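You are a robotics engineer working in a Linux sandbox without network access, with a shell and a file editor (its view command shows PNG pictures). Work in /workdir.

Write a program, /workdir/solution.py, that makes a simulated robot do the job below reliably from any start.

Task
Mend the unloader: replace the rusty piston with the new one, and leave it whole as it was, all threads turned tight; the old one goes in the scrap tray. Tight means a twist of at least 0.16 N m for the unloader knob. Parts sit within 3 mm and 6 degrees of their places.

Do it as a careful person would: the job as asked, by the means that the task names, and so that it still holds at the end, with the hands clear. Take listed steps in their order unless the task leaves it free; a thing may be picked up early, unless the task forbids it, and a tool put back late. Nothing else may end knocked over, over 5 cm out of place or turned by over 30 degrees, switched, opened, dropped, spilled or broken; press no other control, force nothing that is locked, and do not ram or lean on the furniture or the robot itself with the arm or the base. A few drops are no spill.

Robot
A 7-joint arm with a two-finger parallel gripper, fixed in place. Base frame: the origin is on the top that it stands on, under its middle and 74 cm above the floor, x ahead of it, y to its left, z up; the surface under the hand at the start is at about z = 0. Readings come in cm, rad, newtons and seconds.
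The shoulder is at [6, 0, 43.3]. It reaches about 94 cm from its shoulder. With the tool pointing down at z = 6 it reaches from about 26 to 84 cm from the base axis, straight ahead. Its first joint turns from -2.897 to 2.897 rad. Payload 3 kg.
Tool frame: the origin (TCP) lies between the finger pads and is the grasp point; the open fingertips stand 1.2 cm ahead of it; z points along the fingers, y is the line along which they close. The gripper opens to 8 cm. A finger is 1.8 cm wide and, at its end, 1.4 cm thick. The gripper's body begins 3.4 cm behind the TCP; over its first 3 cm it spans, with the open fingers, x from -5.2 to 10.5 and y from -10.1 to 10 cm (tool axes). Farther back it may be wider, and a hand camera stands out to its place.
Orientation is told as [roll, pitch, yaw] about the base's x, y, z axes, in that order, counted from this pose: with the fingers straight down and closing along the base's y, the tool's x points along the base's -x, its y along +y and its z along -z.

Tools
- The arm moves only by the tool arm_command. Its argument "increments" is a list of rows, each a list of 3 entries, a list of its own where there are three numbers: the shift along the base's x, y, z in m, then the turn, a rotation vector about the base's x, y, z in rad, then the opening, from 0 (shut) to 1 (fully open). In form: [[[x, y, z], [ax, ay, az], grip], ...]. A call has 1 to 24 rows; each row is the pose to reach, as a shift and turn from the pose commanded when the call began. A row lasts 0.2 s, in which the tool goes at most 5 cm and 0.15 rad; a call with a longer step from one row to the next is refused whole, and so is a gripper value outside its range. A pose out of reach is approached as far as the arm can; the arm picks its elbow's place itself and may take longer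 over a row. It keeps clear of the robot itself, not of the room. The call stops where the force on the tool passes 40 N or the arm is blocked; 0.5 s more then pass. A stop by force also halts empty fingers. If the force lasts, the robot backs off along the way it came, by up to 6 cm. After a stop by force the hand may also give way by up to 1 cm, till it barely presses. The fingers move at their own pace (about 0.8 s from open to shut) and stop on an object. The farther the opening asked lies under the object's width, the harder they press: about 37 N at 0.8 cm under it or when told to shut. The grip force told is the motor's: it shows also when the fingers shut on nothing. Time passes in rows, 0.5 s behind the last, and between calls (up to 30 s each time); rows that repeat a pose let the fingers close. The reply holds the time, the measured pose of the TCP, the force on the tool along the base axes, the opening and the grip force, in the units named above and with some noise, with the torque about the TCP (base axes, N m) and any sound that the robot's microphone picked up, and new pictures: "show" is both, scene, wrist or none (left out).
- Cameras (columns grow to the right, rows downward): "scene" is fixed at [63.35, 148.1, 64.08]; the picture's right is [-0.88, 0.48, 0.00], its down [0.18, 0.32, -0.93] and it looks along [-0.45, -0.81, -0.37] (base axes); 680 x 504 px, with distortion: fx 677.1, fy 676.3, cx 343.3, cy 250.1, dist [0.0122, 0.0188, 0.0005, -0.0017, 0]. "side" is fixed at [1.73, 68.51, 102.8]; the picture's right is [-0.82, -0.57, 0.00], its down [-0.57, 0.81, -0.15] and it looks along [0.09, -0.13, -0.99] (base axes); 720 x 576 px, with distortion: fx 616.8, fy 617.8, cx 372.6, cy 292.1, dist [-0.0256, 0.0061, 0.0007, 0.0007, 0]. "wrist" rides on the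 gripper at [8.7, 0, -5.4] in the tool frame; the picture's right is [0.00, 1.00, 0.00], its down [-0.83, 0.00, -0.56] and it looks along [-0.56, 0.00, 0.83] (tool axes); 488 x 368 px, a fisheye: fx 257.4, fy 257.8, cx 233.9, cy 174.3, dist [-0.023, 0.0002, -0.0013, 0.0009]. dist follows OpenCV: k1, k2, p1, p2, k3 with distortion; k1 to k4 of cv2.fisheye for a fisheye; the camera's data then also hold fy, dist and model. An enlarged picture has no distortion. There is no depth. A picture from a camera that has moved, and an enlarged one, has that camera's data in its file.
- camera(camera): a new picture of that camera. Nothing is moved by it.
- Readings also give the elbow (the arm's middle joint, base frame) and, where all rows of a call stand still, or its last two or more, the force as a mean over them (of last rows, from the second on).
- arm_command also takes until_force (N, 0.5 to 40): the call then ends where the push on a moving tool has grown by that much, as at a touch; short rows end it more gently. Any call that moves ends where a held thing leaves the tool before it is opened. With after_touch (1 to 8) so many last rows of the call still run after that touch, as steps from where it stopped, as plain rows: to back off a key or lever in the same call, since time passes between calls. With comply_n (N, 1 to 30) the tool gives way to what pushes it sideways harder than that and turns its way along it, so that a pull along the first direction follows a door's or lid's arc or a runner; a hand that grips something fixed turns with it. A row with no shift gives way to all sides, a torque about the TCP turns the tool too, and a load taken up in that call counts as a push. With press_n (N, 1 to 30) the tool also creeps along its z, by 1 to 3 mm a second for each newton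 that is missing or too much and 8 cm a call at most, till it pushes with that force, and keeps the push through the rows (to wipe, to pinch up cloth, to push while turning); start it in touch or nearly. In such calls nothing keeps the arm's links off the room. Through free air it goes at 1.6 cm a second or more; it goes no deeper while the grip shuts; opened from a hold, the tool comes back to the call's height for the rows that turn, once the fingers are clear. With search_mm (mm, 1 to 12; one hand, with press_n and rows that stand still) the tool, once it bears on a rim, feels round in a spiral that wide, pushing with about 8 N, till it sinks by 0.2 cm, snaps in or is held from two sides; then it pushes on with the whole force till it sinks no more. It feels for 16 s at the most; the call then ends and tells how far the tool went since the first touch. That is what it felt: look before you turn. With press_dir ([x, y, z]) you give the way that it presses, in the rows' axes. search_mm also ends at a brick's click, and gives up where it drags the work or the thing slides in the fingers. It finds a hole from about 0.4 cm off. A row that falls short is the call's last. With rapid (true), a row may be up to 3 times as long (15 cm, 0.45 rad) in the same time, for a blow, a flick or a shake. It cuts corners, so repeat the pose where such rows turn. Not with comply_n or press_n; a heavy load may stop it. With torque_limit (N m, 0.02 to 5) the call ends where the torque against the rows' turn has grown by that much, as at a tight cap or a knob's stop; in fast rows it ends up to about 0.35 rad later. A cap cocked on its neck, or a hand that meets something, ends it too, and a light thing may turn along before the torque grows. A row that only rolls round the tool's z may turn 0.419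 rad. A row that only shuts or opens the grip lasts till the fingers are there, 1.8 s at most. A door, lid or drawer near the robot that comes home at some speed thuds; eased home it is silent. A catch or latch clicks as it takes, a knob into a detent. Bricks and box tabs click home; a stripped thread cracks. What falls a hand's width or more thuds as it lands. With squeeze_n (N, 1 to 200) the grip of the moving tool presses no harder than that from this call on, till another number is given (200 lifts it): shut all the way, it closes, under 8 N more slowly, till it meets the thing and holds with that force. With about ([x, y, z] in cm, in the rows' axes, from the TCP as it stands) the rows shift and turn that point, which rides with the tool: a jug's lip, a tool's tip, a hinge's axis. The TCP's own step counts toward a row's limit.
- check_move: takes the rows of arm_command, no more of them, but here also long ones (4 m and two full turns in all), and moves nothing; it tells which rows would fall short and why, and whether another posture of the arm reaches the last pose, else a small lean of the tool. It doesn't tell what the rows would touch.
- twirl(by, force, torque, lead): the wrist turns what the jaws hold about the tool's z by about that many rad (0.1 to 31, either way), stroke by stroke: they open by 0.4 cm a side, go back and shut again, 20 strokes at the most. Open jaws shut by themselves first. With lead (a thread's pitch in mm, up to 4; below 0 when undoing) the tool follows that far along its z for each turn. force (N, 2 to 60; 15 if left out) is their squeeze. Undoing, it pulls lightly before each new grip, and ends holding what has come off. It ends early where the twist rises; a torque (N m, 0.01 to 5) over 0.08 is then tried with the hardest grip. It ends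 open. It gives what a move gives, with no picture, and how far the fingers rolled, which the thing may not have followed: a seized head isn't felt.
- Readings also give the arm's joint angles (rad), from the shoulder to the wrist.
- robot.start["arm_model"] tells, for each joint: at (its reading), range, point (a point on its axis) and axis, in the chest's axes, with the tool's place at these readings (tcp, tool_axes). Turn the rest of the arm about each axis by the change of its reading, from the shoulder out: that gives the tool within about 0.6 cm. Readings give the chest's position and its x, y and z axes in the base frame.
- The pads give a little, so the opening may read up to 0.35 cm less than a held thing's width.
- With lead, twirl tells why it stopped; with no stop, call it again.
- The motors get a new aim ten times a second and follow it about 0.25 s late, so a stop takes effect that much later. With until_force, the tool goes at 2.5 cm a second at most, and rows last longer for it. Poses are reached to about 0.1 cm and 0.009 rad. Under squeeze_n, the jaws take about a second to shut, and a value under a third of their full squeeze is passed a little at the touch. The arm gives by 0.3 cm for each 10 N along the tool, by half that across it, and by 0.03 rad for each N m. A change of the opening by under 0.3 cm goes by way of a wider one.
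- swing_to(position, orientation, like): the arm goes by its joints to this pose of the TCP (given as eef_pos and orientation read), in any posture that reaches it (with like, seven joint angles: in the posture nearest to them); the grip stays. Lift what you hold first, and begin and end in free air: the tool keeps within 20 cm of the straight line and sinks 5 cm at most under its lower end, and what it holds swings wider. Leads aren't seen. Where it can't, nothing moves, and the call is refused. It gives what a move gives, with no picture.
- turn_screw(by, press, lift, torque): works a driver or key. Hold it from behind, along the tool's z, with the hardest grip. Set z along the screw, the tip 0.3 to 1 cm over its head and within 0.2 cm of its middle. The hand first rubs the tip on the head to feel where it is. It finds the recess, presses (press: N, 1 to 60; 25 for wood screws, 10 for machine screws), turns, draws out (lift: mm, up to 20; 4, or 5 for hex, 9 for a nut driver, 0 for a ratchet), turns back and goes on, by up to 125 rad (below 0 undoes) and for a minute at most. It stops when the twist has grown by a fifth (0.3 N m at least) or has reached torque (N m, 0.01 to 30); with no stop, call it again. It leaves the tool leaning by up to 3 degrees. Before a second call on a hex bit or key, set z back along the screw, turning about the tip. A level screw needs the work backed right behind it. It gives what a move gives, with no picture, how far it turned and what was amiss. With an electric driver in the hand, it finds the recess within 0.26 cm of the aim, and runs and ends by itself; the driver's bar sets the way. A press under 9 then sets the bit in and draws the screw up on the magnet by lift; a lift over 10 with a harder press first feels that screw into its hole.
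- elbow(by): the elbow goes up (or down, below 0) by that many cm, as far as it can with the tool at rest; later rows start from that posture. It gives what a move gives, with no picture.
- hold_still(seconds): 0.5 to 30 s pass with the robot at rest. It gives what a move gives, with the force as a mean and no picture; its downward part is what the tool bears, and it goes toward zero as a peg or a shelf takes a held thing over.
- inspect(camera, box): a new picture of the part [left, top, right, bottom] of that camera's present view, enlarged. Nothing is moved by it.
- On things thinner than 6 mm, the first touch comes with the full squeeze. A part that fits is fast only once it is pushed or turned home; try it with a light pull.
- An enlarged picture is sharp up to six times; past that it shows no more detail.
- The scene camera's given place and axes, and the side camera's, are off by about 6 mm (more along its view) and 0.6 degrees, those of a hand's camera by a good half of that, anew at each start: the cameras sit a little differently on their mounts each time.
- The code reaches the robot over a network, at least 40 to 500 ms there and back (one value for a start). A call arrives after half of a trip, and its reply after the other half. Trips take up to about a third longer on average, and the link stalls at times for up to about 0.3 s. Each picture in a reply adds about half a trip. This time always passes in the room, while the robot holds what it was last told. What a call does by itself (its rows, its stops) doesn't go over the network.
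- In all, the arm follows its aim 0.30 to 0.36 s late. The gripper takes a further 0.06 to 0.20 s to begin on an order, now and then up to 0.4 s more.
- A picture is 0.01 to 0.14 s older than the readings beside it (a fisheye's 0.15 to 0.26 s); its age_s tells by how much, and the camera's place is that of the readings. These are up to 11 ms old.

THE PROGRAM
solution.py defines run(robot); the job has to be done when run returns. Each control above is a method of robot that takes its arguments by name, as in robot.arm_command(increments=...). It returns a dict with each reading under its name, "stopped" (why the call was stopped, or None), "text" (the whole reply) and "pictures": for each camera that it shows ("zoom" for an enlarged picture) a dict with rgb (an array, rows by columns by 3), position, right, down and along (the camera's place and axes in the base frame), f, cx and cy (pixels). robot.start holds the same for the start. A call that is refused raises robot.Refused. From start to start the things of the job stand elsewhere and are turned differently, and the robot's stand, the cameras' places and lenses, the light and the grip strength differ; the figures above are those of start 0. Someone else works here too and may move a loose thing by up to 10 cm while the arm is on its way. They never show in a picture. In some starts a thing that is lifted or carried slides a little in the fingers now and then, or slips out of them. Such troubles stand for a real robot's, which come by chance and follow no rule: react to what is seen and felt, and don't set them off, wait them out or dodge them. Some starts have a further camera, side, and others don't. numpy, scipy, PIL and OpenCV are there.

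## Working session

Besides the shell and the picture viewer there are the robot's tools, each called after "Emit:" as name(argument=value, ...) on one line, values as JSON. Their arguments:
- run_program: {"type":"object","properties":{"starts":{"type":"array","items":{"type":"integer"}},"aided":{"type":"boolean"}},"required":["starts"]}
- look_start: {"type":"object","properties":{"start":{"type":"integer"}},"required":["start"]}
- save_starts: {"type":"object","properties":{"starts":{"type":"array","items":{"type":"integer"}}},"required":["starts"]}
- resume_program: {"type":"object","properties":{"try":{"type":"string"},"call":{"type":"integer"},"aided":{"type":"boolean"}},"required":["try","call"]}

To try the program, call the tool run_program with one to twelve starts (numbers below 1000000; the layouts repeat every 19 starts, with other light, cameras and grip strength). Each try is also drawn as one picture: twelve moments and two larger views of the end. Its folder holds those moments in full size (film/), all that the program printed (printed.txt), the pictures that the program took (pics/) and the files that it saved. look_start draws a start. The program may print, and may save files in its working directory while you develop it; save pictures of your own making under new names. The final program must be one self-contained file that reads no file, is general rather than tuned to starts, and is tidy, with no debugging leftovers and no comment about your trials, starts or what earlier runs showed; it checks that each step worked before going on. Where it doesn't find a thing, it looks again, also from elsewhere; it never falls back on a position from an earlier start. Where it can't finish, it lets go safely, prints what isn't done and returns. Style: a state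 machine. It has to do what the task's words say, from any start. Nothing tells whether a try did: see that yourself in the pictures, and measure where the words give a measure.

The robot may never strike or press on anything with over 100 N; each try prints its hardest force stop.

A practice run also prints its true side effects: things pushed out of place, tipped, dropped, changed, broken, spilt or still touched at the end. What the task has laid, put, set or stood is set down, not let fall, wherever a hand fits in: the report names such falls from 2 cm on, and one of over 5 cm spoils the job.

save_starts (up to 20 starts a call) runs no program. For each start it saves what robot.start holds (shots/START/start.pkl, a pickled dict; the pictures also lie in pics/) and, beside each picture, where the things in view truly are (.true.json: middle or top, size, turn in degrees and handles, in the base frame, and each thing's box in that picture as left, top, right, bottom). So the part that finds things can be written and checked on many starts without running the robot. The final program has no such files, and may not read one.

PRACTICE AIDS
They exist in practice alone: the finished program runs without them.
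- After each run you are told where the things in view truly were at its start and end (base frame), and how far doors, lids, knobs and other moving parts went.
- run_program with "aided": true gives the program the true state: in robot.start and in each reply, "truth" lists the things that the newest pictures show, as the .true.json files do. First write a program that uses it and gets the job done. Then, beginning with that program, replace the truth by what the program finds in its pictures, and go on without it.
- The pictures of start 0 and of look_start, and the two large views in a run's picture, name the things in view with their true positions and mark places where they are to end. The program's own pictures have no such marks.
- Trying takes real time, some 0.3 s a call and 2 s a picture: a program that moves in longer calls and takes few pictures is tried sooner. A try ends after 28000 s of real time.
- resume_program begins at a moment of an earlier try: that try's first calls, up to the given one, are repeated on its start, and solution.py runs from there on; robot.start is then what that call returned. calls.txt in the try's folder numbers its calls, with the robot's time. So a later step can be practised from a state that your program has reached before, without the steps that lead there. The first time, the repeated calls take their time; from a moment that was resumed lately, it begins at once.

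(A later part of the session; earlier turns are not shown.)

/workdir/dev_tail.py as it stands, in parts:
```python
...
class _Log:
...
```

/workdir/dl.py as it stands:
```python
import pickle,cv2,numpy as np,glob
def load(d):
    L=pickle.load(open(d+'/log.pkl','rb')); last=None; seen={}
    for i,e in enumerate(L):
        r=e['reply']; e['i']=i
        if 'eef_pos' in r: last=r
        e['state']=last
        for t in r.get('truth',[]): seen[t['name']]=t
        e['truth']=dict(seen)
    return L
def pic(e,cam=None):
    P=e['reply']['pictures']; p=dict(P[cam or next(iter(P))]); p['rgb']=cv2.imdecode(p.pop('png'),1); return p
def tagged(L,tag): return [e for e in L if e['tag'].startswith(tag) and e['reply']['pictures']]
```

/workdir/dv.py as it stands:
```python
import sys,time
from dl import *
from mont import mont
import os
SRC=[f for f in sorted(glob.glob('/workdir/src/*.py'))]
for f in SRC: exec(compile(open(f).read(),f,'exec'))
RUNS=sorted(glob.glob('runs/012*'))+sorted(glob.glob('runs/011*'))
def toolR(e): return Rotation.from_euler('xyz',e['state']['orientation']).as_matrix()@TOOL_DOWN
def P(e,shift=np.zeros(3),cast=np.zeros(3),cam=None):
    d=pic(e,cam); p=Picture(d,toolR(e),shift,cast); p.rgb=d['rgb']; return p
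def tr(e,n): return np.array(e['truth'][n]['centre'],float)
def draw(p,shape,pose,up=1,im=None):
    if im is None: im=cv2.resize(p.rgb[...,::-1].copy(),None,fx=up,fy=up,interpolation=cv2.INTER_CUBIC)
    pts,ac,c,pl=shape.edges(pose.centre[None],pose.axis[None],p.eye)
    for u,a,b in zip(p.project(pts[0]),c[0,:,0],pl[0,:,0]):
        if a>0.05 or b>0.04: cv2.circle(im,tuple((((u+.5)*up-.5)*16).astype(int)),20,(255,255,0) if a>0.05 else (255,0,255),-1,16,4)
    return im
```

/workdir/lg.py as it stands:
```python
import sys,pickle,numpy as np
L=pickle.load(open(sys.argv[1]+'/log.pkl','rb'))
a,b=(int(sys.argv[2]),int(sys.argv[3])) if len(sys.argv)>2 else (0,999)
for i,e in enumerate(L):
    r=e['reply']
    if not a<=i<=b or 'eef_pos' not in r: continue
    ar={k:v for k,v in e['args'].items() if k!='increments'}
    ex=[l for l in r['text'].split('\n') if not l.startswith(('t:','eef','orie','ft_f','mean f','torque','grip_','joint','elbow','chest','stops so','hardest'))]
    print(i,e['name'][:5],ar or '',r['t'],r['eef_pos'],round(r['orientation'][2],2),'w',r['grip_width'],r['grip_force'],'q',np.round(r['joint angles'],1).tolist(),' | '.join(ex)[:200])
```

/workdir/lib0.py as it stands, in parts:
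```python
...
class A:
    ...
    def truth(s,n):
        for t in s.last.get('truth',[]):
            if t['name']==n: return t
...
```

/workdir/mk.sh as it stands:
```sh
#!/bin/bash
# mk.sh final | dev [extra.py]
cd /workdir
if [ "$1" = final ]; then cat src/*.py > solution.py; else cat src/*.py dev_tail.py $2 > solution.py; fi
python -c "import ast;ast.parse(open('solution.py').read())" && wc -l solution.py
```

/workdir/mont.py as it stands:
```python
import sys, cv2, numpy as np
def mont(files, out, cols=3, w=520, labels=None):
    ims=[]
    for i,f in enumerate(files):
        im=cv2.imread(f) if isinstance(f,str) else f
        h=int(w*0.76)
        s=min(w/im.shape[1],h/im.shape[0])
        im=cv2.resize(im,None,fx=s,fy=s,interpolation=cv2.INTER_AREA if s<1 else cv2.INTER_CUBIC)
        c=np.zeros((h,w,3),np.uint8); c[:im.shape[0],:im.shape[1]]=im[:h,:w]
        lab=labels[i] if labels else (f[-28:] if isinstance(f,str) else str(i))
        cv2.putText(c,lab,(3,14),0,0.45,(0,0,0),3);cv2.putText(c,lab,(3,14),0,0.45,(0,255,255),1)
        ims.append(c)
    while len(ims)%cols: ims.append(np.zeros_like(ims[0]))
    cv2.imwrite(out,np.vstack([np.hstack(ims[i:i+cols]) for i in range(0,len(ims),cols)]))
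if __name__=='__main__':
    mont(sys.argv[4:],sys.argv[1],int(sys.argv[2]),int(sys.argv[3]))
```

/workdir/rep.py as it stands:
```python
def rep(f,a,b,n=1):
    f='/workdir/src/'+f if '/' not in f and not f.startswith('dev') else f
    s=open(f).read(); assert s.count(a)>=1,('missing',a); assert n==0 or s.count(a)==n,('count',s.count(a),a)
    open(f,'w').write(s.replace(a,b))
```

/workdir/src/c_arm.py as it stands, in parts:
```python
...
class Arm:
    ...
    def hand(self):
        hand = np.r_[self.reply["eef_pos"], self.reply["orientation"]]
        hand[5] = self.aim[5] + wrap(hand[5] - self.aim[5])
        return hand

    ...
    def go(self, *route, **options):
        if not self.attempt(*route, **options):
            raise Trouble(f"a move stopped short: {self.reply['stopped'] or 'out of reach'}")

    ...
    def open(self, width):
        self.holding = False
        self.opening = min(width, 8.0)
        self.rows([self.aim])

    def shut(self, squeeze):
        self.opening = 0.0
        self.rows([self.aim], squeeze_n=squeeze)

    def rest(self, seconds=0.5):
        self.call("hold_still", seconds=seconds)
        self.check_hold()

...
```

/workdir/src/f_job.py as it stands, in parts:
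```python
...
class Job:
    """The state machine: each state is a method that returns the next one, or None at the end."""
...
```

View /workdir/v/m.png

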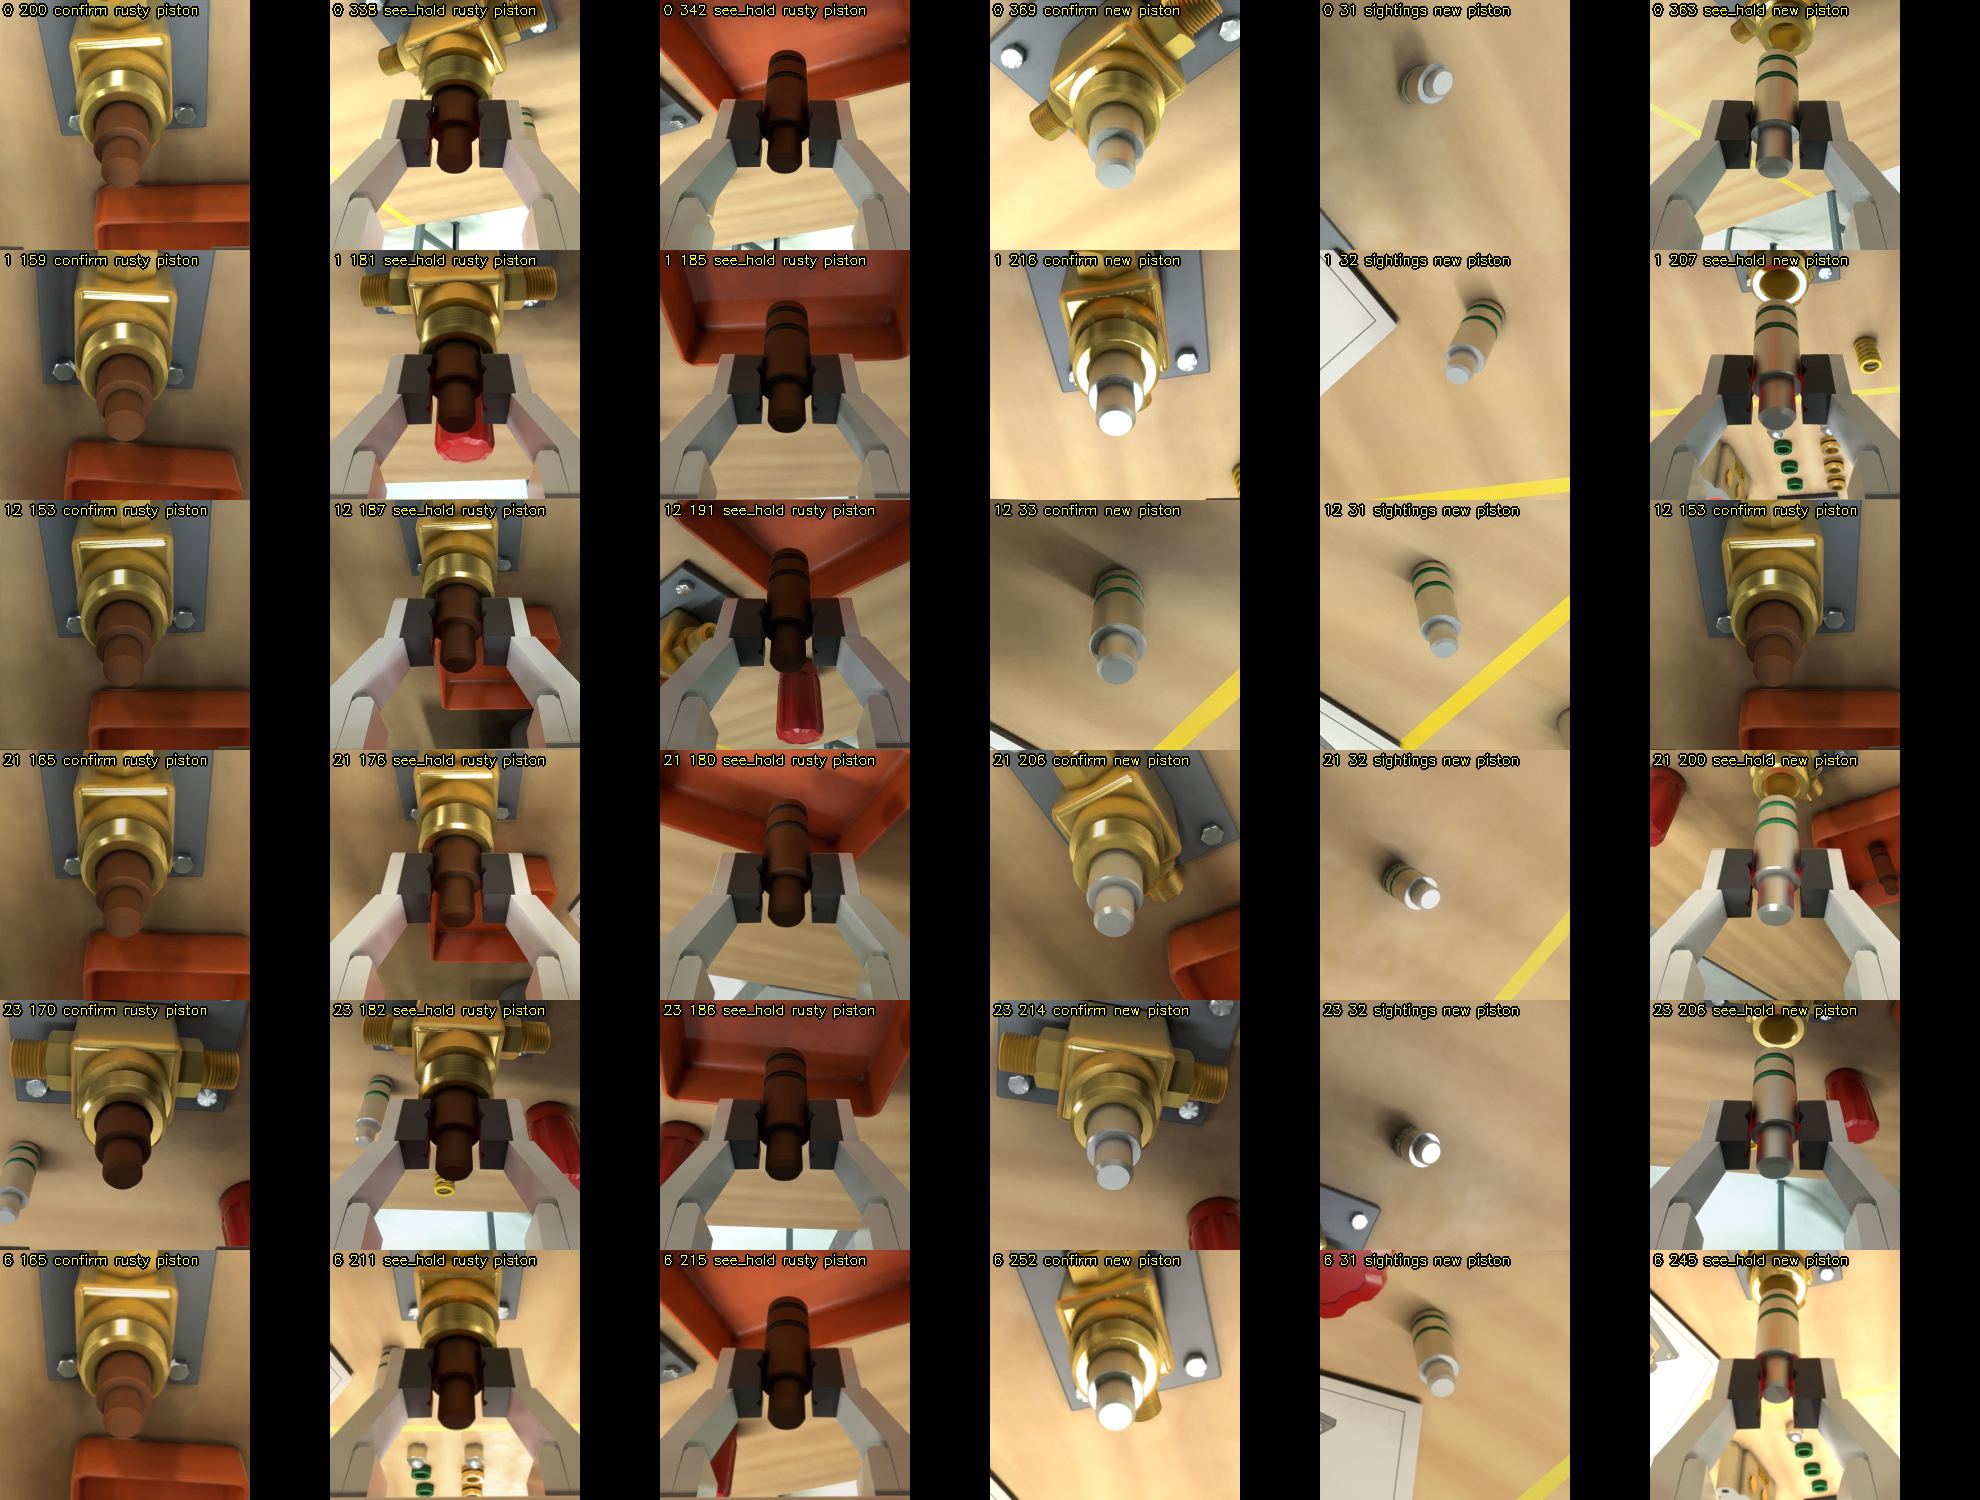

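```bash
cd /workdir; python lg.py runs/014_start12 160 220 | cut -c1-330; python - <<'E'
from dv import *
L=load('runs/014_start12'); print(L[0]['reply']['arm_model']['range']); print(L[193-1]['reply']['text'])
E
```

```text
160 arm_c  306.6 [39.93, 15.96, 9.36] 3.1 w 4.01 0.1 q [-0.0, 0.5, 0.2, 2.6, -1.1, 0.1, -1.8] 
161 arm_c  308.4 [40.05, 15.95, 9.34] 3.1 w 4.01 0.0 q [-0.0, 0.5, 0.2, 2.6, -1.1, 0.1, -1.8] 
162 arm_c  310.2 [40.0, 15.95, 9.33] 3.1 w 4.01 0.1 q [-0.0, 0.5, 0.2, 2.6, -1.1, 0.1, -1.8] 
164 arm_c {'squeeze_n': 25} 313.2 [39.99, 15.97, 9.33] 3.1 w 1.73 22.4 q [-0.0, 0.5, 0.2, 2.6, -1.1, 0.1, -1.8] 
166 arm_c {'until_force': 8} 317.1 [40.0, 15.85, 13.1] 3.1 w 0.0 25.7 q [-0.2, 0.4, 0.4, 2.7, -0.9, 0.2, -2.0] stopped in row 9: the held thing left the tool; the commanded pose is now the measured one
167 hold_ {'seconds': 2.0} 320.1 [40.0, 15.86, 13.08] 3.1 w 0.0 26.0 q [-0.2, 0.4, 0.4, 2.7, -0.9, 0.2, -2.0] 
168 arm_c  321.9 [40.0, 15.86, 13.08] 3.1 w 4.02 0.1 q [-0.2, 0.4, 0.4, 2.7, -0.9, 0.2, -2.0] 
169 arm_c {'until_force': 15} 325.6 [40.06, 15.85, 18.68] 3.1 w 4.02 0.1 q [-0.6, 0.1, 0.9, 2.8, -0.4, 0.3, -2.4] 
170 arm_c  328.1 [40.07, 15.92, 23.96] 2.86 w 4.02 0.0 q [-0.5, -0.2, 1.1, 2.8, 0.4, 0.5, -2.7] 
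173 arm_c  332.6 [40.18, 15.97, 15.62] 3.1 w 4.02 0.0 q [-0.4, 0.3, 0.7, 2.7, -0.7, 0.3, -2.1] 
175 arm_c  335.0 [40.19, 15.96, 15.63] 3.1 w 4.02 0.0 q [-0.4, 0.3, 0.7, 2.7, -0.7, 0.3, -2.1] 
176 arm_c  336.8 [40.28, 16.0, 14.93] 3.1 w 4.02 0.0 q [-0.4, 0.3, 0.6, 2.7, -0.8, 0.3, -2.1] 
177 arm_c  338.5 [40.27, 16.0, 14.93] 3.1 w 4.02 0.0 q [-0.4, 0.3, 0.6, 2.7, -0.8, 0.3, -2.1] 
178 arm_c  340.3 [40.09, 15.91, 15.06] 3.1 w 4.02 0.0 q [-0.4, 0.3, 0.6, 2.7, -0.8, 0.2, -2.1] 
179 arm_c  342.1 [40.2, 15.97, 15.13] 3.1 w 4.02 0.0 q [-0.4, 0.3, 0.6, 2.7, -0.8, 0.3, -2.1] 
180 arm_c {'until_force': 6} 345.5 [40.2, 16.01, 9.69] 3.09 w 4.02 0.0 q [-0.1, 0.5, 0.3, 2.6, -1.1, 0.2, -1.8] 
181 arm_c  347.3 [40.2, 16.02, 9.69] 3.09 w 4.02 0.1 q [-0.1, 0.5, 0.3, 2.6, -1.1, 0.2, -1.8] 
182 arm_c  349.1 [40.2, 16.02, 9.68] 3.1 w 4.02 0.1 q [-0.1, 0.5, 0.3, 2.6, -1.1, 0.2, -1.8] 
183 arm_c  350.9 [40.15, 15.87, 9.59] 3.1 w 4.02 0.1 q [-0.1, 0.5, 0.3, 2.6, -1.1, 0.2, -1.8] 
184 arm_c  352.7 [40.12, 15.97, 9.5] 3.09 w 4.02 0.0 q [-0.1, 0.5, 0.3, 2.6, -1.1, 0.2, -1.8] 
186 arm_c {'squeeze_n': 25} 356.2 [40.12, 15.98, 9.5] 3.09 w 1.7 22.7 q [-0.1, 0.5, 0.3, 2.6, -1.1, 0.2, -1.8] 
188 arm_c {'until_force': 8} 359.8 [40.09, 16.04, 13.3] 3.09 w 1.7 22.6 q [-0.3, 0.4, 0.5, 2.7, -0.9, 0.2, -2.0] 
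189 arm_c  365.6 [26.61, 13.97, 8.22] 0.86 w 1.7 23.1 q [1.1, 0.6, -0.6, 3.0, -0.8, -0.4, 0.5] 
192 arm_c  369.8 [26.69, 13.98, 7.45] 0.86 w 1.7 23.3 q [0.5, 0.6, 0.1, 3.0, -0.0, -0.6, -0.3] out of reach, approached as far as the arm can: row 2 (row 2: joint 4, 6 at its end (1 is at the shoulder); short by 0.9 cm and 0.105 rad)
193 arm_c {'until_force': 15} 373.2 [26.89, 14.03, 12.95] 0.86 w 1.7 22.4 q [-0.3, 0.5, 1.0, 3.0, 1.0, -0.5, -1.2] 
194 arm_c {'until_force': 15} 376.8 [26.9, 14.22, 17.38] 0.86 w 1.7 22.5 q [-0.5, -0.3, 1.6, 3.0, 1.6, 0.3, -1.4] out of reach, approached as far as the arm can: row 10 (row 10: joint 4 at its end (1 is at the shoulder); short by 0.6 cm and 0.0 rad)
195 arm_c  378.3 [27.06, 14.31, 17.43] 0.86 w 1.7 23.2 q [-0.5, -0.4, 1.6, 3.0, 1.6, 0.3, -1.4] out of reach, approached as far as the arm can: row 1 (row 1: joint 4 at its end (1 is at the shoulder); short by 2.9 cm and 0.035 rad)
196 arm_c {'until_force': 15} 379.7 [27.06, 14.3, 17.5] 0.86 w 1.7 22.9 q [-0.5, -0.3, 1.6, 3.0, 1.6, 0.3, -1.4] out of reach, approached as far as the arm can: row 1 (row 1: joint 4 at its end (1 is at the shoulder); short by 0.4 cm and 0.0 rad)
197 arm_c  381.3 [27.27, 14.34, 17.63] 0.87 w 1.7 22.9 q [-0.5, -0.4, 1.6, 3.0, 1.6, 0.3, -1.4] out of reach, approached as far as the arm can: row 1 (row 1: joint 4 at its end (1 is at the shoulder); short by 2.5 cm and 0.035 rad)
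198 arm_c {'until_force': 15} 382.7 [27.27, 14.34, 17.63] 0.87 w 1.7 22.3 q [-0.5, -0.4, 1.6, 3.0, 1.6, 0.3, -1.4] out of reach, approached as far as the arm can: row 1 (row 1: joint 4 at its end (1 is at the shoulder); short by 0.5 cm and 0.0 rad)
199 arm_c  384.3 [27.5, 14.36, 17.81] 0.87 w 1.7 22.7 q [-0.5, -0.4, 1.6, 3.0, 1.6, 0.4, -1.4] out of reach, approached as far as the arm can: row 1 (row 1: joint 4 at its end (1 is at the shoulder); short by 3.2 cm and 0.035 rad)
200 arm_c {'until_force': 15} 385.7 [27.5, 14.36, 17.8] 0.87 w 1.7 23.0 q [-0.5, -0.4, 1.6, 3.0, 1.6, 0.4, -1.4] out of reach, approached as far as the arm can: row 1 (row 1: joint 4 at its end (1 is at the shoulder); short by 0.6 cm and 0.0 rad)
201 arm_c  387.2 [27.79, 14.42, 18.09] 0.88 w 1.7 22.8 q [-0.5, -0.5, 1.6, 3.0, 1.6, 0.5, -1.3] out of reach, approached as far as the arm can: row 1 (row 1: joint 4 at its end (1 is at the shoulder); short by 3.1 cm and 0.035 rad)
202 arm_c {'until_force': 15} 388.8 [27.9, 14.49, 18.26] 0.88 w 1.7 22.8 q [-0.5, -0.5, 1.5, 3.0, 1.6, 0.5, -1.3] out of reach, approached as far as the arm can: row 2 (row 2: joint 4 at its end (1 is at the shoulder); short by 0.8 cm and 0.0 rad)
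203 arm_c  390.4 [28.36, 14.57, 18.89] 0.89 w 1.7 22.6 q [-0.5, -0.7, 1.6, 3.0, 1.6, 0.7, -1.3] out of reach, approached as far as the arm can: row 1 (row 1: the arm would meet the robot's body; short by 2.4 cm and 0.035 rad)
204 arm_c {'until_force': 15} 392.1 [28.52, 14.65, 19.27] 0.89 w 1.7 22.9 q [-0.5, -0.7, 1.5, 3.0, 1.6, 0.7, -1.3] out of reach, approached as far as the arm can: row 2 (row 2: joint 4 at its end (1 is at the shoulder); short by 0.6 cm and 0.0 rad)
205 arm_c  394.6 [40.12, 16.02, 30.06] 1.19 w 1.7 23.1 q [-0.5, -0.6, 1.1, 2.8, 0.9, 0.8, -1.4] 
206 swing {'position': [39.98950915318639, 15.95434028872045, 30.0], 'orientation': [0.0, -0.10599999999999987, 1.1889744416143797], 'like': [0.42602786567386436, -0.325520466680299, 0.0, 2.827881978766563, 0.13646437145783633, 0.5667146572239942, -0.8753900778250115]} 397.7 [40.01, 15.95, 30.03] 1.19 w 1.7 23.2 q [0.4, -0.3, -0
207 arm_c {'until_force': 15} 401.6 [39.98, 16.04, 35.57] 1.19 w 1.7 23.0 q [0.4, -0.5, 0.0, 2.8, 0.1, 0.8, -0.8] 
208 arm_c {'until_force': 15} 405.2 [39.95, 15.91, 40.85] 1.19 w 1.7 23.2 q [0.4, -0.6, 0.0, 2.7, 0.1, 0.9, -0.8] 
209 arm_c {'until_force': 15} 408.8 [39.89, 16.0, 46.55] 1.19 w 1.7 23.0 q [0.4, -0.6, 0.0, 2.6, 0.1, 1.1, -0.8] 
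210 arm_c {'until_force': 15} 412.3 [39.95, 15.95, 52.11] 1.19 w 1.7 22.7 q [0.4, -0.6, 0.0, 2.5, 0.1, 1.2, -0.8] 
211 arm_c {'until_force': 3} 418.4 [39.99, 15.97, 40.01] 1.19 w 1.7 22.6 q [0.4, -0.5, 0.0, 2.7, 0.1, 0.9, -0.8] 
212 arm_c {'until_force': 3} 424.4 [40.04, 15.99, 27.99] 1.19 w 1.7 23.0 q [0.4, -0.3, -0.0, 2.8, 0.1, 0.5, -0.9] 
213 arm_c {'until_force': 3} 430.4 [39.95, 15.94, 16.07] 1.19 w 1.7 22.8 q [0.4, 0.2, 0.1, 2.8, 0.6, 0.1, -1.2] 
214 arm_c {'until_force': 3} 433.5 [40.01, 15.88, 11.93] 1.19 w 1.7 23.3 q [0.3, 0.4, 0.3, 2.7, 0.6, -0.0, -1.3] stopped in row 11: the force on the tool changed by as much as was asked; the commanded pose now lies on the row's line, as far along as the tool got
215 arm_c  435.4 [39.94, 16.0, 11.91] 1.19 w 3.72 0.0 q [0.3, 0.4, 0.3, 2.7, 0.6, -0.0, -1.3] heard: thud
216 arm_c {'until_force': 15} 440.7 [39.96, 15.95, 21.92] 1.19 w 3.72 0.2 q [0.5, -0.1, -0.0, 2.8, 0.3, 0.3, -1.0] 
[[-2.86234, 2.86234], [-1.72788, 1.72788], [-2.86234, 2.86234], [0.10472, 3.03687], [-2.86234, 2.86234], [-0.57596, 3.12414], [-3.64774, 2.07694]]
t: 369.8
eef_pos: [26.69, 13.98, 7.45]
orientation: [0.0, -0.103, 0.862]
ft_force: [-0.3, -0.1, 0.4]
torque: [0.0, -0.02, 0.04]
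grip_width: 1.7
grip_force: 23.3
joint angles: [0.503, 0.585, 0.056, 3.03, -0.002, -0.571, -0.314]
elbow: [27.2, 12.16, 64.86]
out of reach, approached as far as the arm can: row 2 (row 2: joint 4, 6 at its end (1 is at the shoulder); short by 0.9 cm and 0.105 rad)
joints allow a turn about the tool's z of: [2.618, -3.491]
chest position: [0.01, 0.0, 43.29]
chest axes: [[1.0, 0.0, 0.0], [0.0, 1.0, 0.0], [0.0, 0.0, 1.0]]
```

```bash
cd /workdir; cat > t16.py <<'E'
from dl import *
import sys
for d in sorted(glob.glob(sys.argv[1]+'*')):
    L=load(d); es=[e for e in L if e['tag'].startswith('tighten') and 'eef_pos' in e['reply']]
    if not es: continue
    print(d, 'strokes',[ (round(e['reply']['torque'][2],2),round(e['reply']['ft_force'][2]),e['reply']['grip_force']) for e in es if 'torque_limit' in e['args']])
    k=max(i for i,e in enumerate(es) if 'torque_limit' in e['args'])
    for e in es[k:]:
        r=e['reply']; kn=e['truth'].get('unloader knob',{})
        if r['grip_force']>3: print('   ',e['i'],e['name'][:5],r['eef_pos'][2],r['orientation'][2],'tq',r['torque'],'F',r['ft_force'],r['grip_force'],(r['stopped'] or '')[:60],[l for l in r['text'].split('\n') if 'heard' in l or 'mean' in l])
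E
python t16.py runs/014
```

```text
runs/014_start0 strokes [(-0.03, 0, 10.6), (-0.01, 0, 9.8), (0.02, 2, 10.0), (0.0, 5, 9.4), (-0.02, 1, 8.2), (-0.04, -1, 8.2), (0.05, 3, 5.5), (0.03, 3, 5.4), (0.0, 0, 8.3), (0.05, 1, 7.8), (-0.06, -2, 5.3), (-0.03, 0, 5.0), (0.01, 1, 11.0), (0.01, 0, 10.8), (0.01, 1, 6.6), (0.07, 0, 7.3), (-0.12, 0, 7.2)]
    494 arm_c 11.11 -2.59 tq [-0.08, -0.01, -0.12] F [0.3, 1.7, -0.1] 7.2 stopped in row 3: the torque grew by the amount asked; the c []
    498 arm_c 11.09 2.726 tq [-0.02, -0.04, 0.03] F [1.6, 3.3, 0.8] 22.3  ['mean force: [0.52, 1.54, 0.03]']
    499 hold_ 11.09 2.726 tq [-0.02, 0.02, 0.05] F [1.4, 4.3, 0.4] 22.1  ['mean force: [1.32, 3.56, 0.11]']
    500 arm_c 11.09 2.616 tq [-0.08, 0.01, 0.24] F [2.2, 2.9, 0.3] 22.7  ['mean force: [2.38, 3.0, 0.09]']
    501 arm_c 11.09 2.559 tq [0.0, 0.0, 0.25] F [0.1, 1.0, 0.9] 22.1  ['mean force: [0.7, 0.77, 0.34]']
    502 arm_c 11.09 2.492 tq [0.02, -0.02, 0.25] F [0.5, 0.9, -0.3] 21.7  ['mean force: [0.52, 0.39, 0.28]']
    503 arm_c 11.09 2.447 tq [-0.02, -0.02, 0.54] F [0.5, 1.5, 0.9] 21.6  ['mean force: [0.61, 0.07, 0.65]']
runs/014_start1 strokes [(0.05, 5, 8.6), (0.07, 3, 8.4), (0.02, 0, 7.1), (0.07, -1, 8.1), (0.03, 5, 8.3), (0.02, 4, 8.3), (0.04, 2, 7.8), (0.0, 5, 8.2), (0.05, 5, 8.0), (0.03, 5, 8.1), (0.03, 5, 10.5), (0.01, 3, 11.0), (0.06, 3, 8.1), (0.05, 2, 8.8), (0.01, 2, 9.1), (-0.05, 0, 8.8)]
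    337 arm_c 11.12 -0.169 tq [0.0, 0.0, -0.05] F [-0.9, -0.8, 0.2] 8.8 stopped in row 2: the torque grew by the amount asked; the c []
    341 arm_c 11.14 1.833 tq [-0.02, 0.0, -0.02] F [-2.3, 0.6, -0.4] 24.0  ['mean force: [-1.41, -0.13, 0.43]']
    342 hold_ 11.14 1.833 tq [0.01, 0.01, -0.05] F [-2.1, 0.6, 0.4] 24.6  ['mean force: [-2.64, 1.31, 0.01]']
    343 arm_c 11.13 1.721 tq [0.02, -0.03, 0.17] F [-2.6, -2.5, 0.9] 24.5  ['mean force: [-2.63, -3.24, 1.05]']
    344 arm_c 11.13 1.676 tq [0.01, -0.06, 0.23] F [-3.5, 0.7, 0.4] 24.0  ['mean force: [-3.9, -0.49, 0.03]']
    345 arm_c 11.13 1.643 tq [0.03, -0.07, 0.24] F [-2.1, -2.1, 0.6] 24.3  ['mean force: [-2.05, -1.88, 0.15]']
    346 arm_c 11.13 1.612 tq [0.06, -0.08, 0.26] F [-2.2, -2.8, 0.6] 24.1  ['mean force: [-1.97, -2.42, 0.15]']
    347 arm_c 11.13 1.579 tq [0.01, -0.03, 0.25] F [-2.9, -3.8, 0.8] 24.4  ['mean force: [-2.39, -2.77, 0.85]']
    348 arm_c 11.13 1.552 tq [0.01, -0.01, 0.31] F [-3.0, 1.2, 0.7] 23.4  ['mean force: [-3.03, 0.37, 0.01]']
runs/014_start21 strokes [(0.05, 6, 10.4), (0.02, 6, 10.8), (0.09, -1, 8.9), (0.06, 0, 8.3), (0.04, 3, 7.0), (0.02, 1, 6.0), (0.04, 4, 7.3), (0.04, 4, 7.0), (0.04, 1, 9.1), (0.02, 1, 7.7), (0.02, 4, 9.4), (0.03, 3, 10.0), (0.01, 2, 9.2), (0.05, 1, 9.1), (0.02, 5, 9.9), (0.0, 1, 9.9), (-0.09, 1, 6.5)]
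    337 arm_c 11.04 0.546 tq [-0.01, -0.02, -0.09] F [0.6, 0.7, 0.6] 6.5 stopped in row 4: the torque grew by the amount asked; the c []
    341 arm_c 11.08 -0.04 tq [-0.04, 0.0, -0.01] F [-0.9, 2.5, 0.2] 21.5  ['mean force: [0.16, 1.83, 0.21]']
    342 hold_ 11.08 -0.04 tq [-0.02, 0.0, -0.03] F [0.3, 1.9, 0.0] 21.8  ['mean force: [0.33, 2.32, -0.19]']
    343 arm_c 11.08 -0.153 tq [-0.04, 0.02, 0.28] F [-0.8, 3.3, 0.2] 21.7  ['mean force: [-0.08, 3.15, -0.25]']
    344 arm_c 11.07 -0.181 tq [-0.02, 0.01, 0.26] F [-0.7, 3.2, -0.2] 21.9  ['mean force: [-0.52, 3.09, 0.14]']
    345 arm_c 11.07 -0.208 tq [0.18, 0.02, 0.26] F [-1.1, 3.1, -0.2] 21.9  ['mean force: [-0.49, 2.6, -0.2]']
    346 arm_c 11.07 -0.239 tq [-0.06, -0.03, 0.31] F [0.3, 2.8, -1.0] 21.1  ['mean force: [0.16, 2.71, -0.05]']
runs/014_start23 strokes [(0.03, 0, 9.5), (0.07, 1, 9.7), (0.01, 0, 9.9), (0.04, 0, 9.7), (0.03, 1, 9.7), (0.07, 1, 10.1), (0.04, 3, 9.7), (0.0, 1, 9.4), (0.02, 0, 9.6), (0.07, 0, 9.3), (-0.05, 0, 10.1), (0.04, 0, 9.3), (0.03, 0, 7.4), (0.04, 0, 7.5), (0.02, 1, 6.7), (-0.11, -1, 7.1)]
    338 arm_c 11.11 0.274 tq [-0.02, 0.0, -0.11] F [0.4, 0.4, -0.8] 7.1 stopped in row 2: the torque grew by the amount asked; the c []
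    342 arm_c 11.15 2.257 tq [0.03, 0.03, 0.0] F [0.2, 0.2, 0.8] 23.3  ['mean force: [0.0, -0.13, 0.17]']
    343 hold_ 11.15 2.257 tq [-0.03, 0.04, -0.02] F [0.2, -0.5, -0.6] 23.0  ['mean force: [-0.14, 0.07, 0.24]']
    344 arm_c 11.15 2.147 tq [0.0, -0.04, 0.22] F [1.2, -0.4, 0.1] 22.7  ['mean force: [0.18, -0.46, -0.03]']
    345 arm_c 11.14 2.107 tq [0.0, 0.01, 0.2] F [-0.2, 0.3, -0.2] 22.9  ['mean force: [0.04, -0.18, 0.05]']
    346 arm_c 11.14 2.053 tq [0.0, -0.04, 0.21] F [1.2, 1.5, -2.7] 23.1  ['mean force: [0.73, 0.42, -0.7]']
    347 arm_c 11.14 2.009 tq [0.03, 0.04, 0.29] F [1.1, 0.3, -2.4] 22.8  ['mean force: [-0.05, 1.19, -3.15]']
    348 arm_c 11.14 1.983 tq [0.0, -0.03, 0.31] F [-0.4, 0.3, -3.7] 23.0  ['mean force: [-0.26, 0.84, -3.15]']
runs/014_start6 strokes [(0.04, 4, 8.1), (0.08, 0, 7.2), (0.01, 3, 8.0), (0.05, 4, 8.4), (0.02, 1, 8.5), (0.03, 1, 8.3), (0.01, 1, 8.3), (0.01, 1, 7.9), (0.01, 4, 8.6), (0.04, 4, 8.1), (0.03, 4, 8.4), (0.0, 0, 7.7), (0.07, 3, 5.8), (0.05, 3, 5.6), (0.01, 1, 5.9), (0.04, 0, 6.2), (-0.11, 0, 8.6)]
    377 arm_c 11.03 1.986 tq [-0.02, 0.03, -0.11] F [2.2, -2.3, 0.1] 8.6 stopped in row 2: the torque grew by the amount asked; the c []
    382 arm_c 11.14 0.958 tq [-0.02, 0.02, 0.04] F [0.0, -0.2, 0.2] 24.6  ['mean force: [-0.24, 0.25, 0.09]']
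    383 hold_ 11.14 0.958 tq [0.0, -0.04, -0.03] F [0.1, 1.0, -0.7] 24.7  ['mean force: [0.14, 0.08, 0.37]']
    384 arm_c 11.14 0.843 tq [0.0, 0.01, 0.16] F [0.9, 0.2, -0.1] 24.6  ['mean force: [-0.43, -0.47, 0.24]']
    385 arm_c 11.14 0.784 tq [-0.02, 0.0, 0.21] F [-0.2, -0.1, -1.0] 25.3  ['mean force: [0.26, 0.13, 0.14]']
    386 arm_c 11.14 0.742 tq [0.02, -0.05, 0.25] F [-2.7, 2.5, 0.8] 25.4  ['mean force: [-2.63, 1.82, 0.82]']
    387 arm_c 11.14 0.714 tq [-0.02, -0.05, 0.26] F [-2.7, 1.5, 0.7] 24.9  ['mean force: [-2.48, 2.0, 1.01]']
    388 arm_c 11.14 0.684 tq [-0.03, 0.01, 0.28] F [-0.6, -0.5, -0.1] 24.9  ['mean force: [-0.31, 0.03, 0.09]']
    389 arm_c 11.14 0.653 tq [0.02, 0.0, 0.28] F [0.8, -0.3, 0.5] 25.0  ['mean force: [-0.55, -0.34, 0.32]']
    390 arm_c 11.13 0.623 tq [0.01, -0.03, 0.31] F [-0.6, -0.2, 0.5] 24.6  ['mean force: [-0.22, -0.25, -0.23]']
```

```bash
cd /workdir; grep -n -E "^33[7-9]|^34[0-3]" runs/014_start23/calls.txt | cut -c1-150; cat > x1.py <<'E'
def DEV(L,job):
    arm=job.arm
    def ang():
        L.camera(camera='wrist'); t=L.truth['unloader knob']; return {k:v for k,v in t.items() if k in('turn','turn_deg','yaw','centre')}
    def tq():
        v=[]
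        for _ in range(5): arm.rest(); v.append(arm.reply['torque'][2])
        return np.round(np.median(v),3),np.round(np.std(v),3)
    print(L.truth.get('unloader knob'))
    arm.shut(25); print('shut',arm.reply['grip_force'],tq(),ang()); y0=arm.hand[5]
    for i in range(8):
        arm.go(arm.aim-[0,0,0,0,0,0.05],hold=2); print('25N',round(np.degrees(y0-arm.hand[5]),1),tq(),ang())
    arm.open(5.4); arm.shut(200); print('shut',arm.reply['grip_force'],tq(),ang())
    for i in range(16):
        arm.go(arm.aim-[0,0,0,0,0,0.05],hold=2); print('max',round(np.degrees(y0-arm.hand[5]),1),tq(),ang(),[l for l in arm.reply['text'].split('\n') if 'heard' in l])
    for i in range(12):
        arm.go(arm.aim+[0,0,0,0,0,0.08],hold=2); print('back',round(np.degrees(y0-arm.hand[5]),1),tq(),ang())
    job.run=lambda:None
E
./mk.sh dev x1.py
```

```text
337:337 506.8 s arm_command
338:338 508.2 s arm_command
339:339 509.4 s arm_command
340:340 511.1 s arm_command
341:341 512.5 s arm_command
342:342 514.1 s arm_command
343:343 515.2 s hold_still
1555 solution.py
```

Emit:
resume_program(try="014_start23", call=341, aided=true)

```text
start 23: the program crashed; ended at 513 s after 0 calls; force stops 0; side effects: none; picture: runs/015_start23/film.png
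truly, at the start (base frame, cm): new piston middle [39.9, 59.7, 2.5], turned -21.0 degrees; unloader knob middle [41.7, 50.2, 9.7], turned -135.0 degrees; scrap top [31.5, 37.1, 0.4], turned -138.0 degrees; unloader leaflet middle [53.9, 28.2, 13.3], turned -127.0 degrees; scrap tray middle [31.5, 37.1, 1.6], turned -138.0 degrees
truly, at the end (base frame, cm): new piston middle [41.7, 50.2, 7.9], turned -21.0 degrees; unloader knob middle [41.7, 50.2, 9.7], turned 43.0 degrees; rusty piston middle [31.4, 36.8, 2.9], turned -134.0 degrees; scrap top [31.5, 37.1, 0.4], turned -138.0 degrees; scrap tray middle [31.5, 37.1, 1.6], turned -138.0 degrees; unloader leaflet middle [53.9, 28.2, 13.3], turned -127.0 degrees; manifold nut middle [59.3, 69.9, 1.0], turned 65.0 degrees; manifold nut middle [63.7, 65.3, 1.0], turned 90.0 degrees; water seal middle [67.5, 69.2, 0.5], turned 50.0 degrees; seal housing middle [63.4, 73.9, 0.6], turned 50.0 degrees; water seal middle [71.6, 73.3, 0.5], turned 93.0 degrees; pump manifold middle [76.7, 66.1, 2.6], turned -132.0 degrees; seal housing middle [67.5, 78.1, 0.6], turned 93.0 degrees; water seal middle [75.7, 77.4, 0.5], turned 62.0 degrees; seal housing middle [71.6, 82.2, 0.6], turned 62.0 degrees
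Traceback (most recent call last):
  File "solution.py", line 1513, in run
    L=_Log(robot); job=Job(L); np.set_printoptions(precision=2,suppress=True); L.job=job
                       ~~~^^^
  File "solution.py", line 978, in __init__
    self.robot, self.arm = robot, Arm(robot)
                                  ~~~^^^^^^^
  File "solution.py", line 445, in __init__
    self.first_view = robot.start["pictures"]["wrist"]
                      ~~~~~~~~~~~~~~~~~~~~~~~^^^^^^^^^
KeyError: 'wrist'
```

```bash
cd /workdir; python - <<'E'
from rep import rep
rep('dev_tail.py',"    L=_Log(robot); job=Job(L);","""    if 'wrist' not in (robot.start.get('pictures') or {}):
        _c=robot.camera(camera='wrist'); robot.start['pictures']=_c['pictures']; robot.start['truth']=_c.get('truth',[])
    L=_Log(robot); job=Job(L);""")
E
./mk.sh dev x1.py
```

```text
1557 solution.py
```

Emit:
resume_program(try="014_start23", call=341, aided=true)

```text
start 23: the program ran to its end; ended at 793 s after 268 calls; force stops 0; side effects: ul knob is still touched; picture: runs/016_start23/film.png
truly, at the start (base frame, cm): new piston middle [39.9, 59.7, 2.5], turned -21.0 degrees; unloader knob middle [41.7, 50.2, 9.7], turned -135.0 degrees; scrap top [31.5, 37.1, 0.4], turned -138.0 degrees; unloader leaflet middle [53.9, 28.2, 13.3], turned -127.0 degrees; scrap tray middle [31.5, 37.1, 1.6], turned -138.0 degrees
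truly, at the end (base frame, cm): unloader knob middle [41.7, 50.2, 9.7], turned 75.0 degrees; rusty piston middle [31.4, 36.8, 2.9], turned -134.0 degrees; scrap top [31.5, 37.1, 0.4], turned -138.0 degrees; scrap tray middle [31.5, 37.1, 1.6], turned -138.0 degrees; unloader leaflet middle [53.9, 28.2, 13.3], turned -127.0 degrees; manifold nut middle [59.3, 69.9, 1.0], turned 65.0 degrees; manifold nut middle [63.7, 65.3, 1.0], turned 90.0 degrees; water seal middle [67.5, 69.2, 0.5], turned 50.0 degrees; seal housing middle [63.4, 73.9, 0.6], turned 50.0 degrees; water seal middle [71.6, 73.3, 0.5], turned 93.0 degrees; pump manifold middle [76.7, 66.1, 2.6], turned -132.0 degrees; seal housing middle [67.5, 78.1, 0.6], turned 93.0 degrees; water seal middle [75.7, 77.4, 0.5], turned 62.0 degrees
w': 24.0} []
max 28.2 (np.float64(0.07), np.float64(0.013)) {'centre': [41.7, 50.2, 9.7], 'yaw': 24.0} []
max 30.2 (np.float64(0.64), np.float64(0.038)) {'centre': [41.7, 50.2, 9.7], 'yaw': 24.0} []
max 32.5 (np.float64(0.79), np.float64(0.065)) {'centre': [41.7, 50.2, 9.7], 'yaw': 24.0} []
max 35.4 (np.float64(0.77), np.float64(0.073)) {'centre': [41.7, 50.2, 9.7], 'yaw': 24.0} []
max 38.5 (np.float64(0.69), np.float64(0.076)) {'centre': [41.7, 50.2, 9.7], 'yaw': 24.0} []
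max 41.3 (np.float64(0.67), np.float64(0.056)) {'centre': [41.7, 50.2, 9.7], 'yaw': 24.0} []
max 44.5 (np.float64(0.55), np.float64(0.052)) {'centre': [41.7, 50.2, 9.7], 'yaw': 24.0} []
max 47.3 (np.float64(0.48), np.float64(0.047)) {'centre': [41.7, 50.2, 9.7], 'yaw': 24.0} []
max 50.3 (np.float64(0.5), np.float64(0.063)) {'centre': [41.7, 50.2, 9.7], 'yaw': 24.0} []
max 53.6 (np.float64(0.29), np.float64(0.077)) {'centre': [41.7, 50.2, 9.7], 'yaw': 24.0} []
max 56.8 (np.float64(0.19), np.float64(0.053)) {'centre': [41.7, 50.2, 9.7], 'yaw': 24.0} []
max 59.5 (np.float64(0.23), np.float64(0.034)) {'centre': [41.7, 50.2, 9.7], 'yaw': 24.0} []
max 61.0 (np.float64(0.84), np.float64(0.04)) {'centre': [41.7, 50.2, 9.7], 'yaw': 24.0} []
max 64.5 (np.float64(0.74), np.float64(0.051)) {'centre': [41.7, 50.2, 9.7], 'yaw': 24.0} []
max 66.9 (np.float64(0.73), np.float64(0.067)) {'centre': [41.7, 50.2, 9.7], 'yaw': 24.0} []
back 64.7 (np.float64(-0.15), np.float64(0.035)) {'centre': [41.7, 50.2, 9.7], 'yaw': 26.0}
back 60.3 (np.float64(-0.2), np.float64(0.047)) {'centre': [41.7, 50.2, 9.7], 'yaw': 31.0}
back 55.4 (np.float64(-0.14), np.float64(0.031)) {'centre': [41.7, 50.2, 9.7], 'yaw': 35.0}
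back 50.6 (np.float64(-0.11), np.float64(0.011)) {'centre': [41.7, 50.2, 9.7], 'yaw': 40.0}
back 46.2 (np.float64(-0.09), np.float64(0.015)) {'centre': [41.7, 50.2, 9.7], 'yaw': 44.0}
back 41.5 (np.float64(-0.04), np.float64(0.039)) {'centre': [41.7, 50.2, 9.7], 'yaw': 48.0}
back 36.8 (np.float64(0.0), np.float64(0.019)) {'centre': [41.7, 50.2, 9.7], 'yaw': 53.0}
back 31.9 (np.float64(0.01), np.float64(0.022)) {'centre': [41.7, 50.2, 9.7], 'yaw': 58.0}
back 27.4 (np.float64(0.01), np.float64(0.017)) {'centre': [41.7, 50.2, 9.7], 'yaw': 62.0}
back 23.1 (np.float64(0.0), np.float64(0.028)) {'centre': [41.7, 50.2, 9.7], 'yaw': 66.0}
back 18.3 (np.float64(0.0), np.float64(0.036)) {'centre': [41.7, 50.2, 9.7], 'yaw': 71.0}
back 13.7 (np.float64(0.02), np.float64(0.029)) {'centre': [41.7, 50.2, 9.7], 'yaw': 75.0}
```

```bash
cd /workdir; sed -e 's/np.float64//g' -e "s/{'centre': \[41.7, 50.2, 9.7\], //" runs/016_start23/printed.txt | head -16; python - <<'E'
from dl import *
for d in sorted(glob.glob('runs/014*'))+sorted(glob.glob('runs/012*')):
    L=load(d); e=L[-1]
    k=e['truth'].get('unloader knob'); k0=next(x['truth']['unloader knob'] for x in L if 'unloader knob' in x['truth'])
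    un=[x['reply']['torque'][2] for x in L if x['tag'].startswith('unscrew') and 'torque' in x['reply']][:14]
    print(d,k0['yaw'],k['yaw'],k['centre'][2],(k['yaw']-k0['yaw'])%360)
E
```

```text
{'name': 'unloader knob', 'centre': [41.7, 50.2, 9.7], 'size': [4.1, 4.1, 5.8], 'yaw': 43.0, 'tilt': 0, 'foot_top_z': [6.8, 12.6]}
shut 23.0 ((0.0), (0.011)) 'yaw': 43.0}
25N 2.4 ((0.17), (0.015)) 'yaw': 40.0}
25N 5.2 ((0.17), (0.012)) 'yaw': 37.0}
25N 8.2 ((0.14), (0.026)) 'yaw': 35.0}
25N 10.9 ((0.2), (0.025)) 'yaw': 32.0}
25N 13.8 ((0.2), (0.043)) 'yaw': 30.0}
25N 16.7 ((0.19), (0.048)) 'yaw': 27.0}
25N 19.4 ((0.22), (0.037)) 'yaw': 24.0}
25N 22.2 ((0.23), (0.027)) 'yaw': 24.0}
shut 34.1 ((0.0), (0.01)) 'yaw': 24.0}
max 24.9 ((0.26), (0.033)) 'yaw': 24.0} []
max 28.2 ((0.07), (0.013)) 'yaw': 24.0} []
max 30.2 ((0.64), (0.038)) 'yaw': 24.0} []
max 32.5 ((0.79), (0.065)) 'yaw': 24.0} []
max 35.4 ((0.77), (0.073)) 'yaw': 24.0} []
runs/014_start0 -135.0 -18.0 9.7 117.0
runs/014_start1 180.0 -11.0 9.7 169.0
runs/014_start12 180.0 -29.0 2.9 151.0
runs/014_start21 90.0 -134.0 9.7 136.0
runs/014_start23 -135.0 27.0 9.7 162.0
runs/014_start6 135.0 -77.0 9.7 148.0
runs/012_start21 90.0 114.0 10.3 24.0
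runs/012_start22 90.0 111.0 10.3 21.0
runs/012_start23 -135.0 -110.0 10.3 25.0
runs/012_start24 135.0 -104.0 17.1 121.0
runs/012_start26 -135.0 -13.0 16.9 122.0
runs/012_start27 180.0 -124.0 2.9 56.0
runs/012_start28 180.0 -158.0 10.3 22.0
runs/012_start29 135.0 179.0 2.9 44.0
runs/012_start30 180.0 -61.0 17.1 119.0
runs/012_start31 180.0 -162.0 2.1 18.0
runs/012_start32 90.0 135.0 2.9 45.0
runs/012_start33 135.0 159.0 10.3 24.0
```

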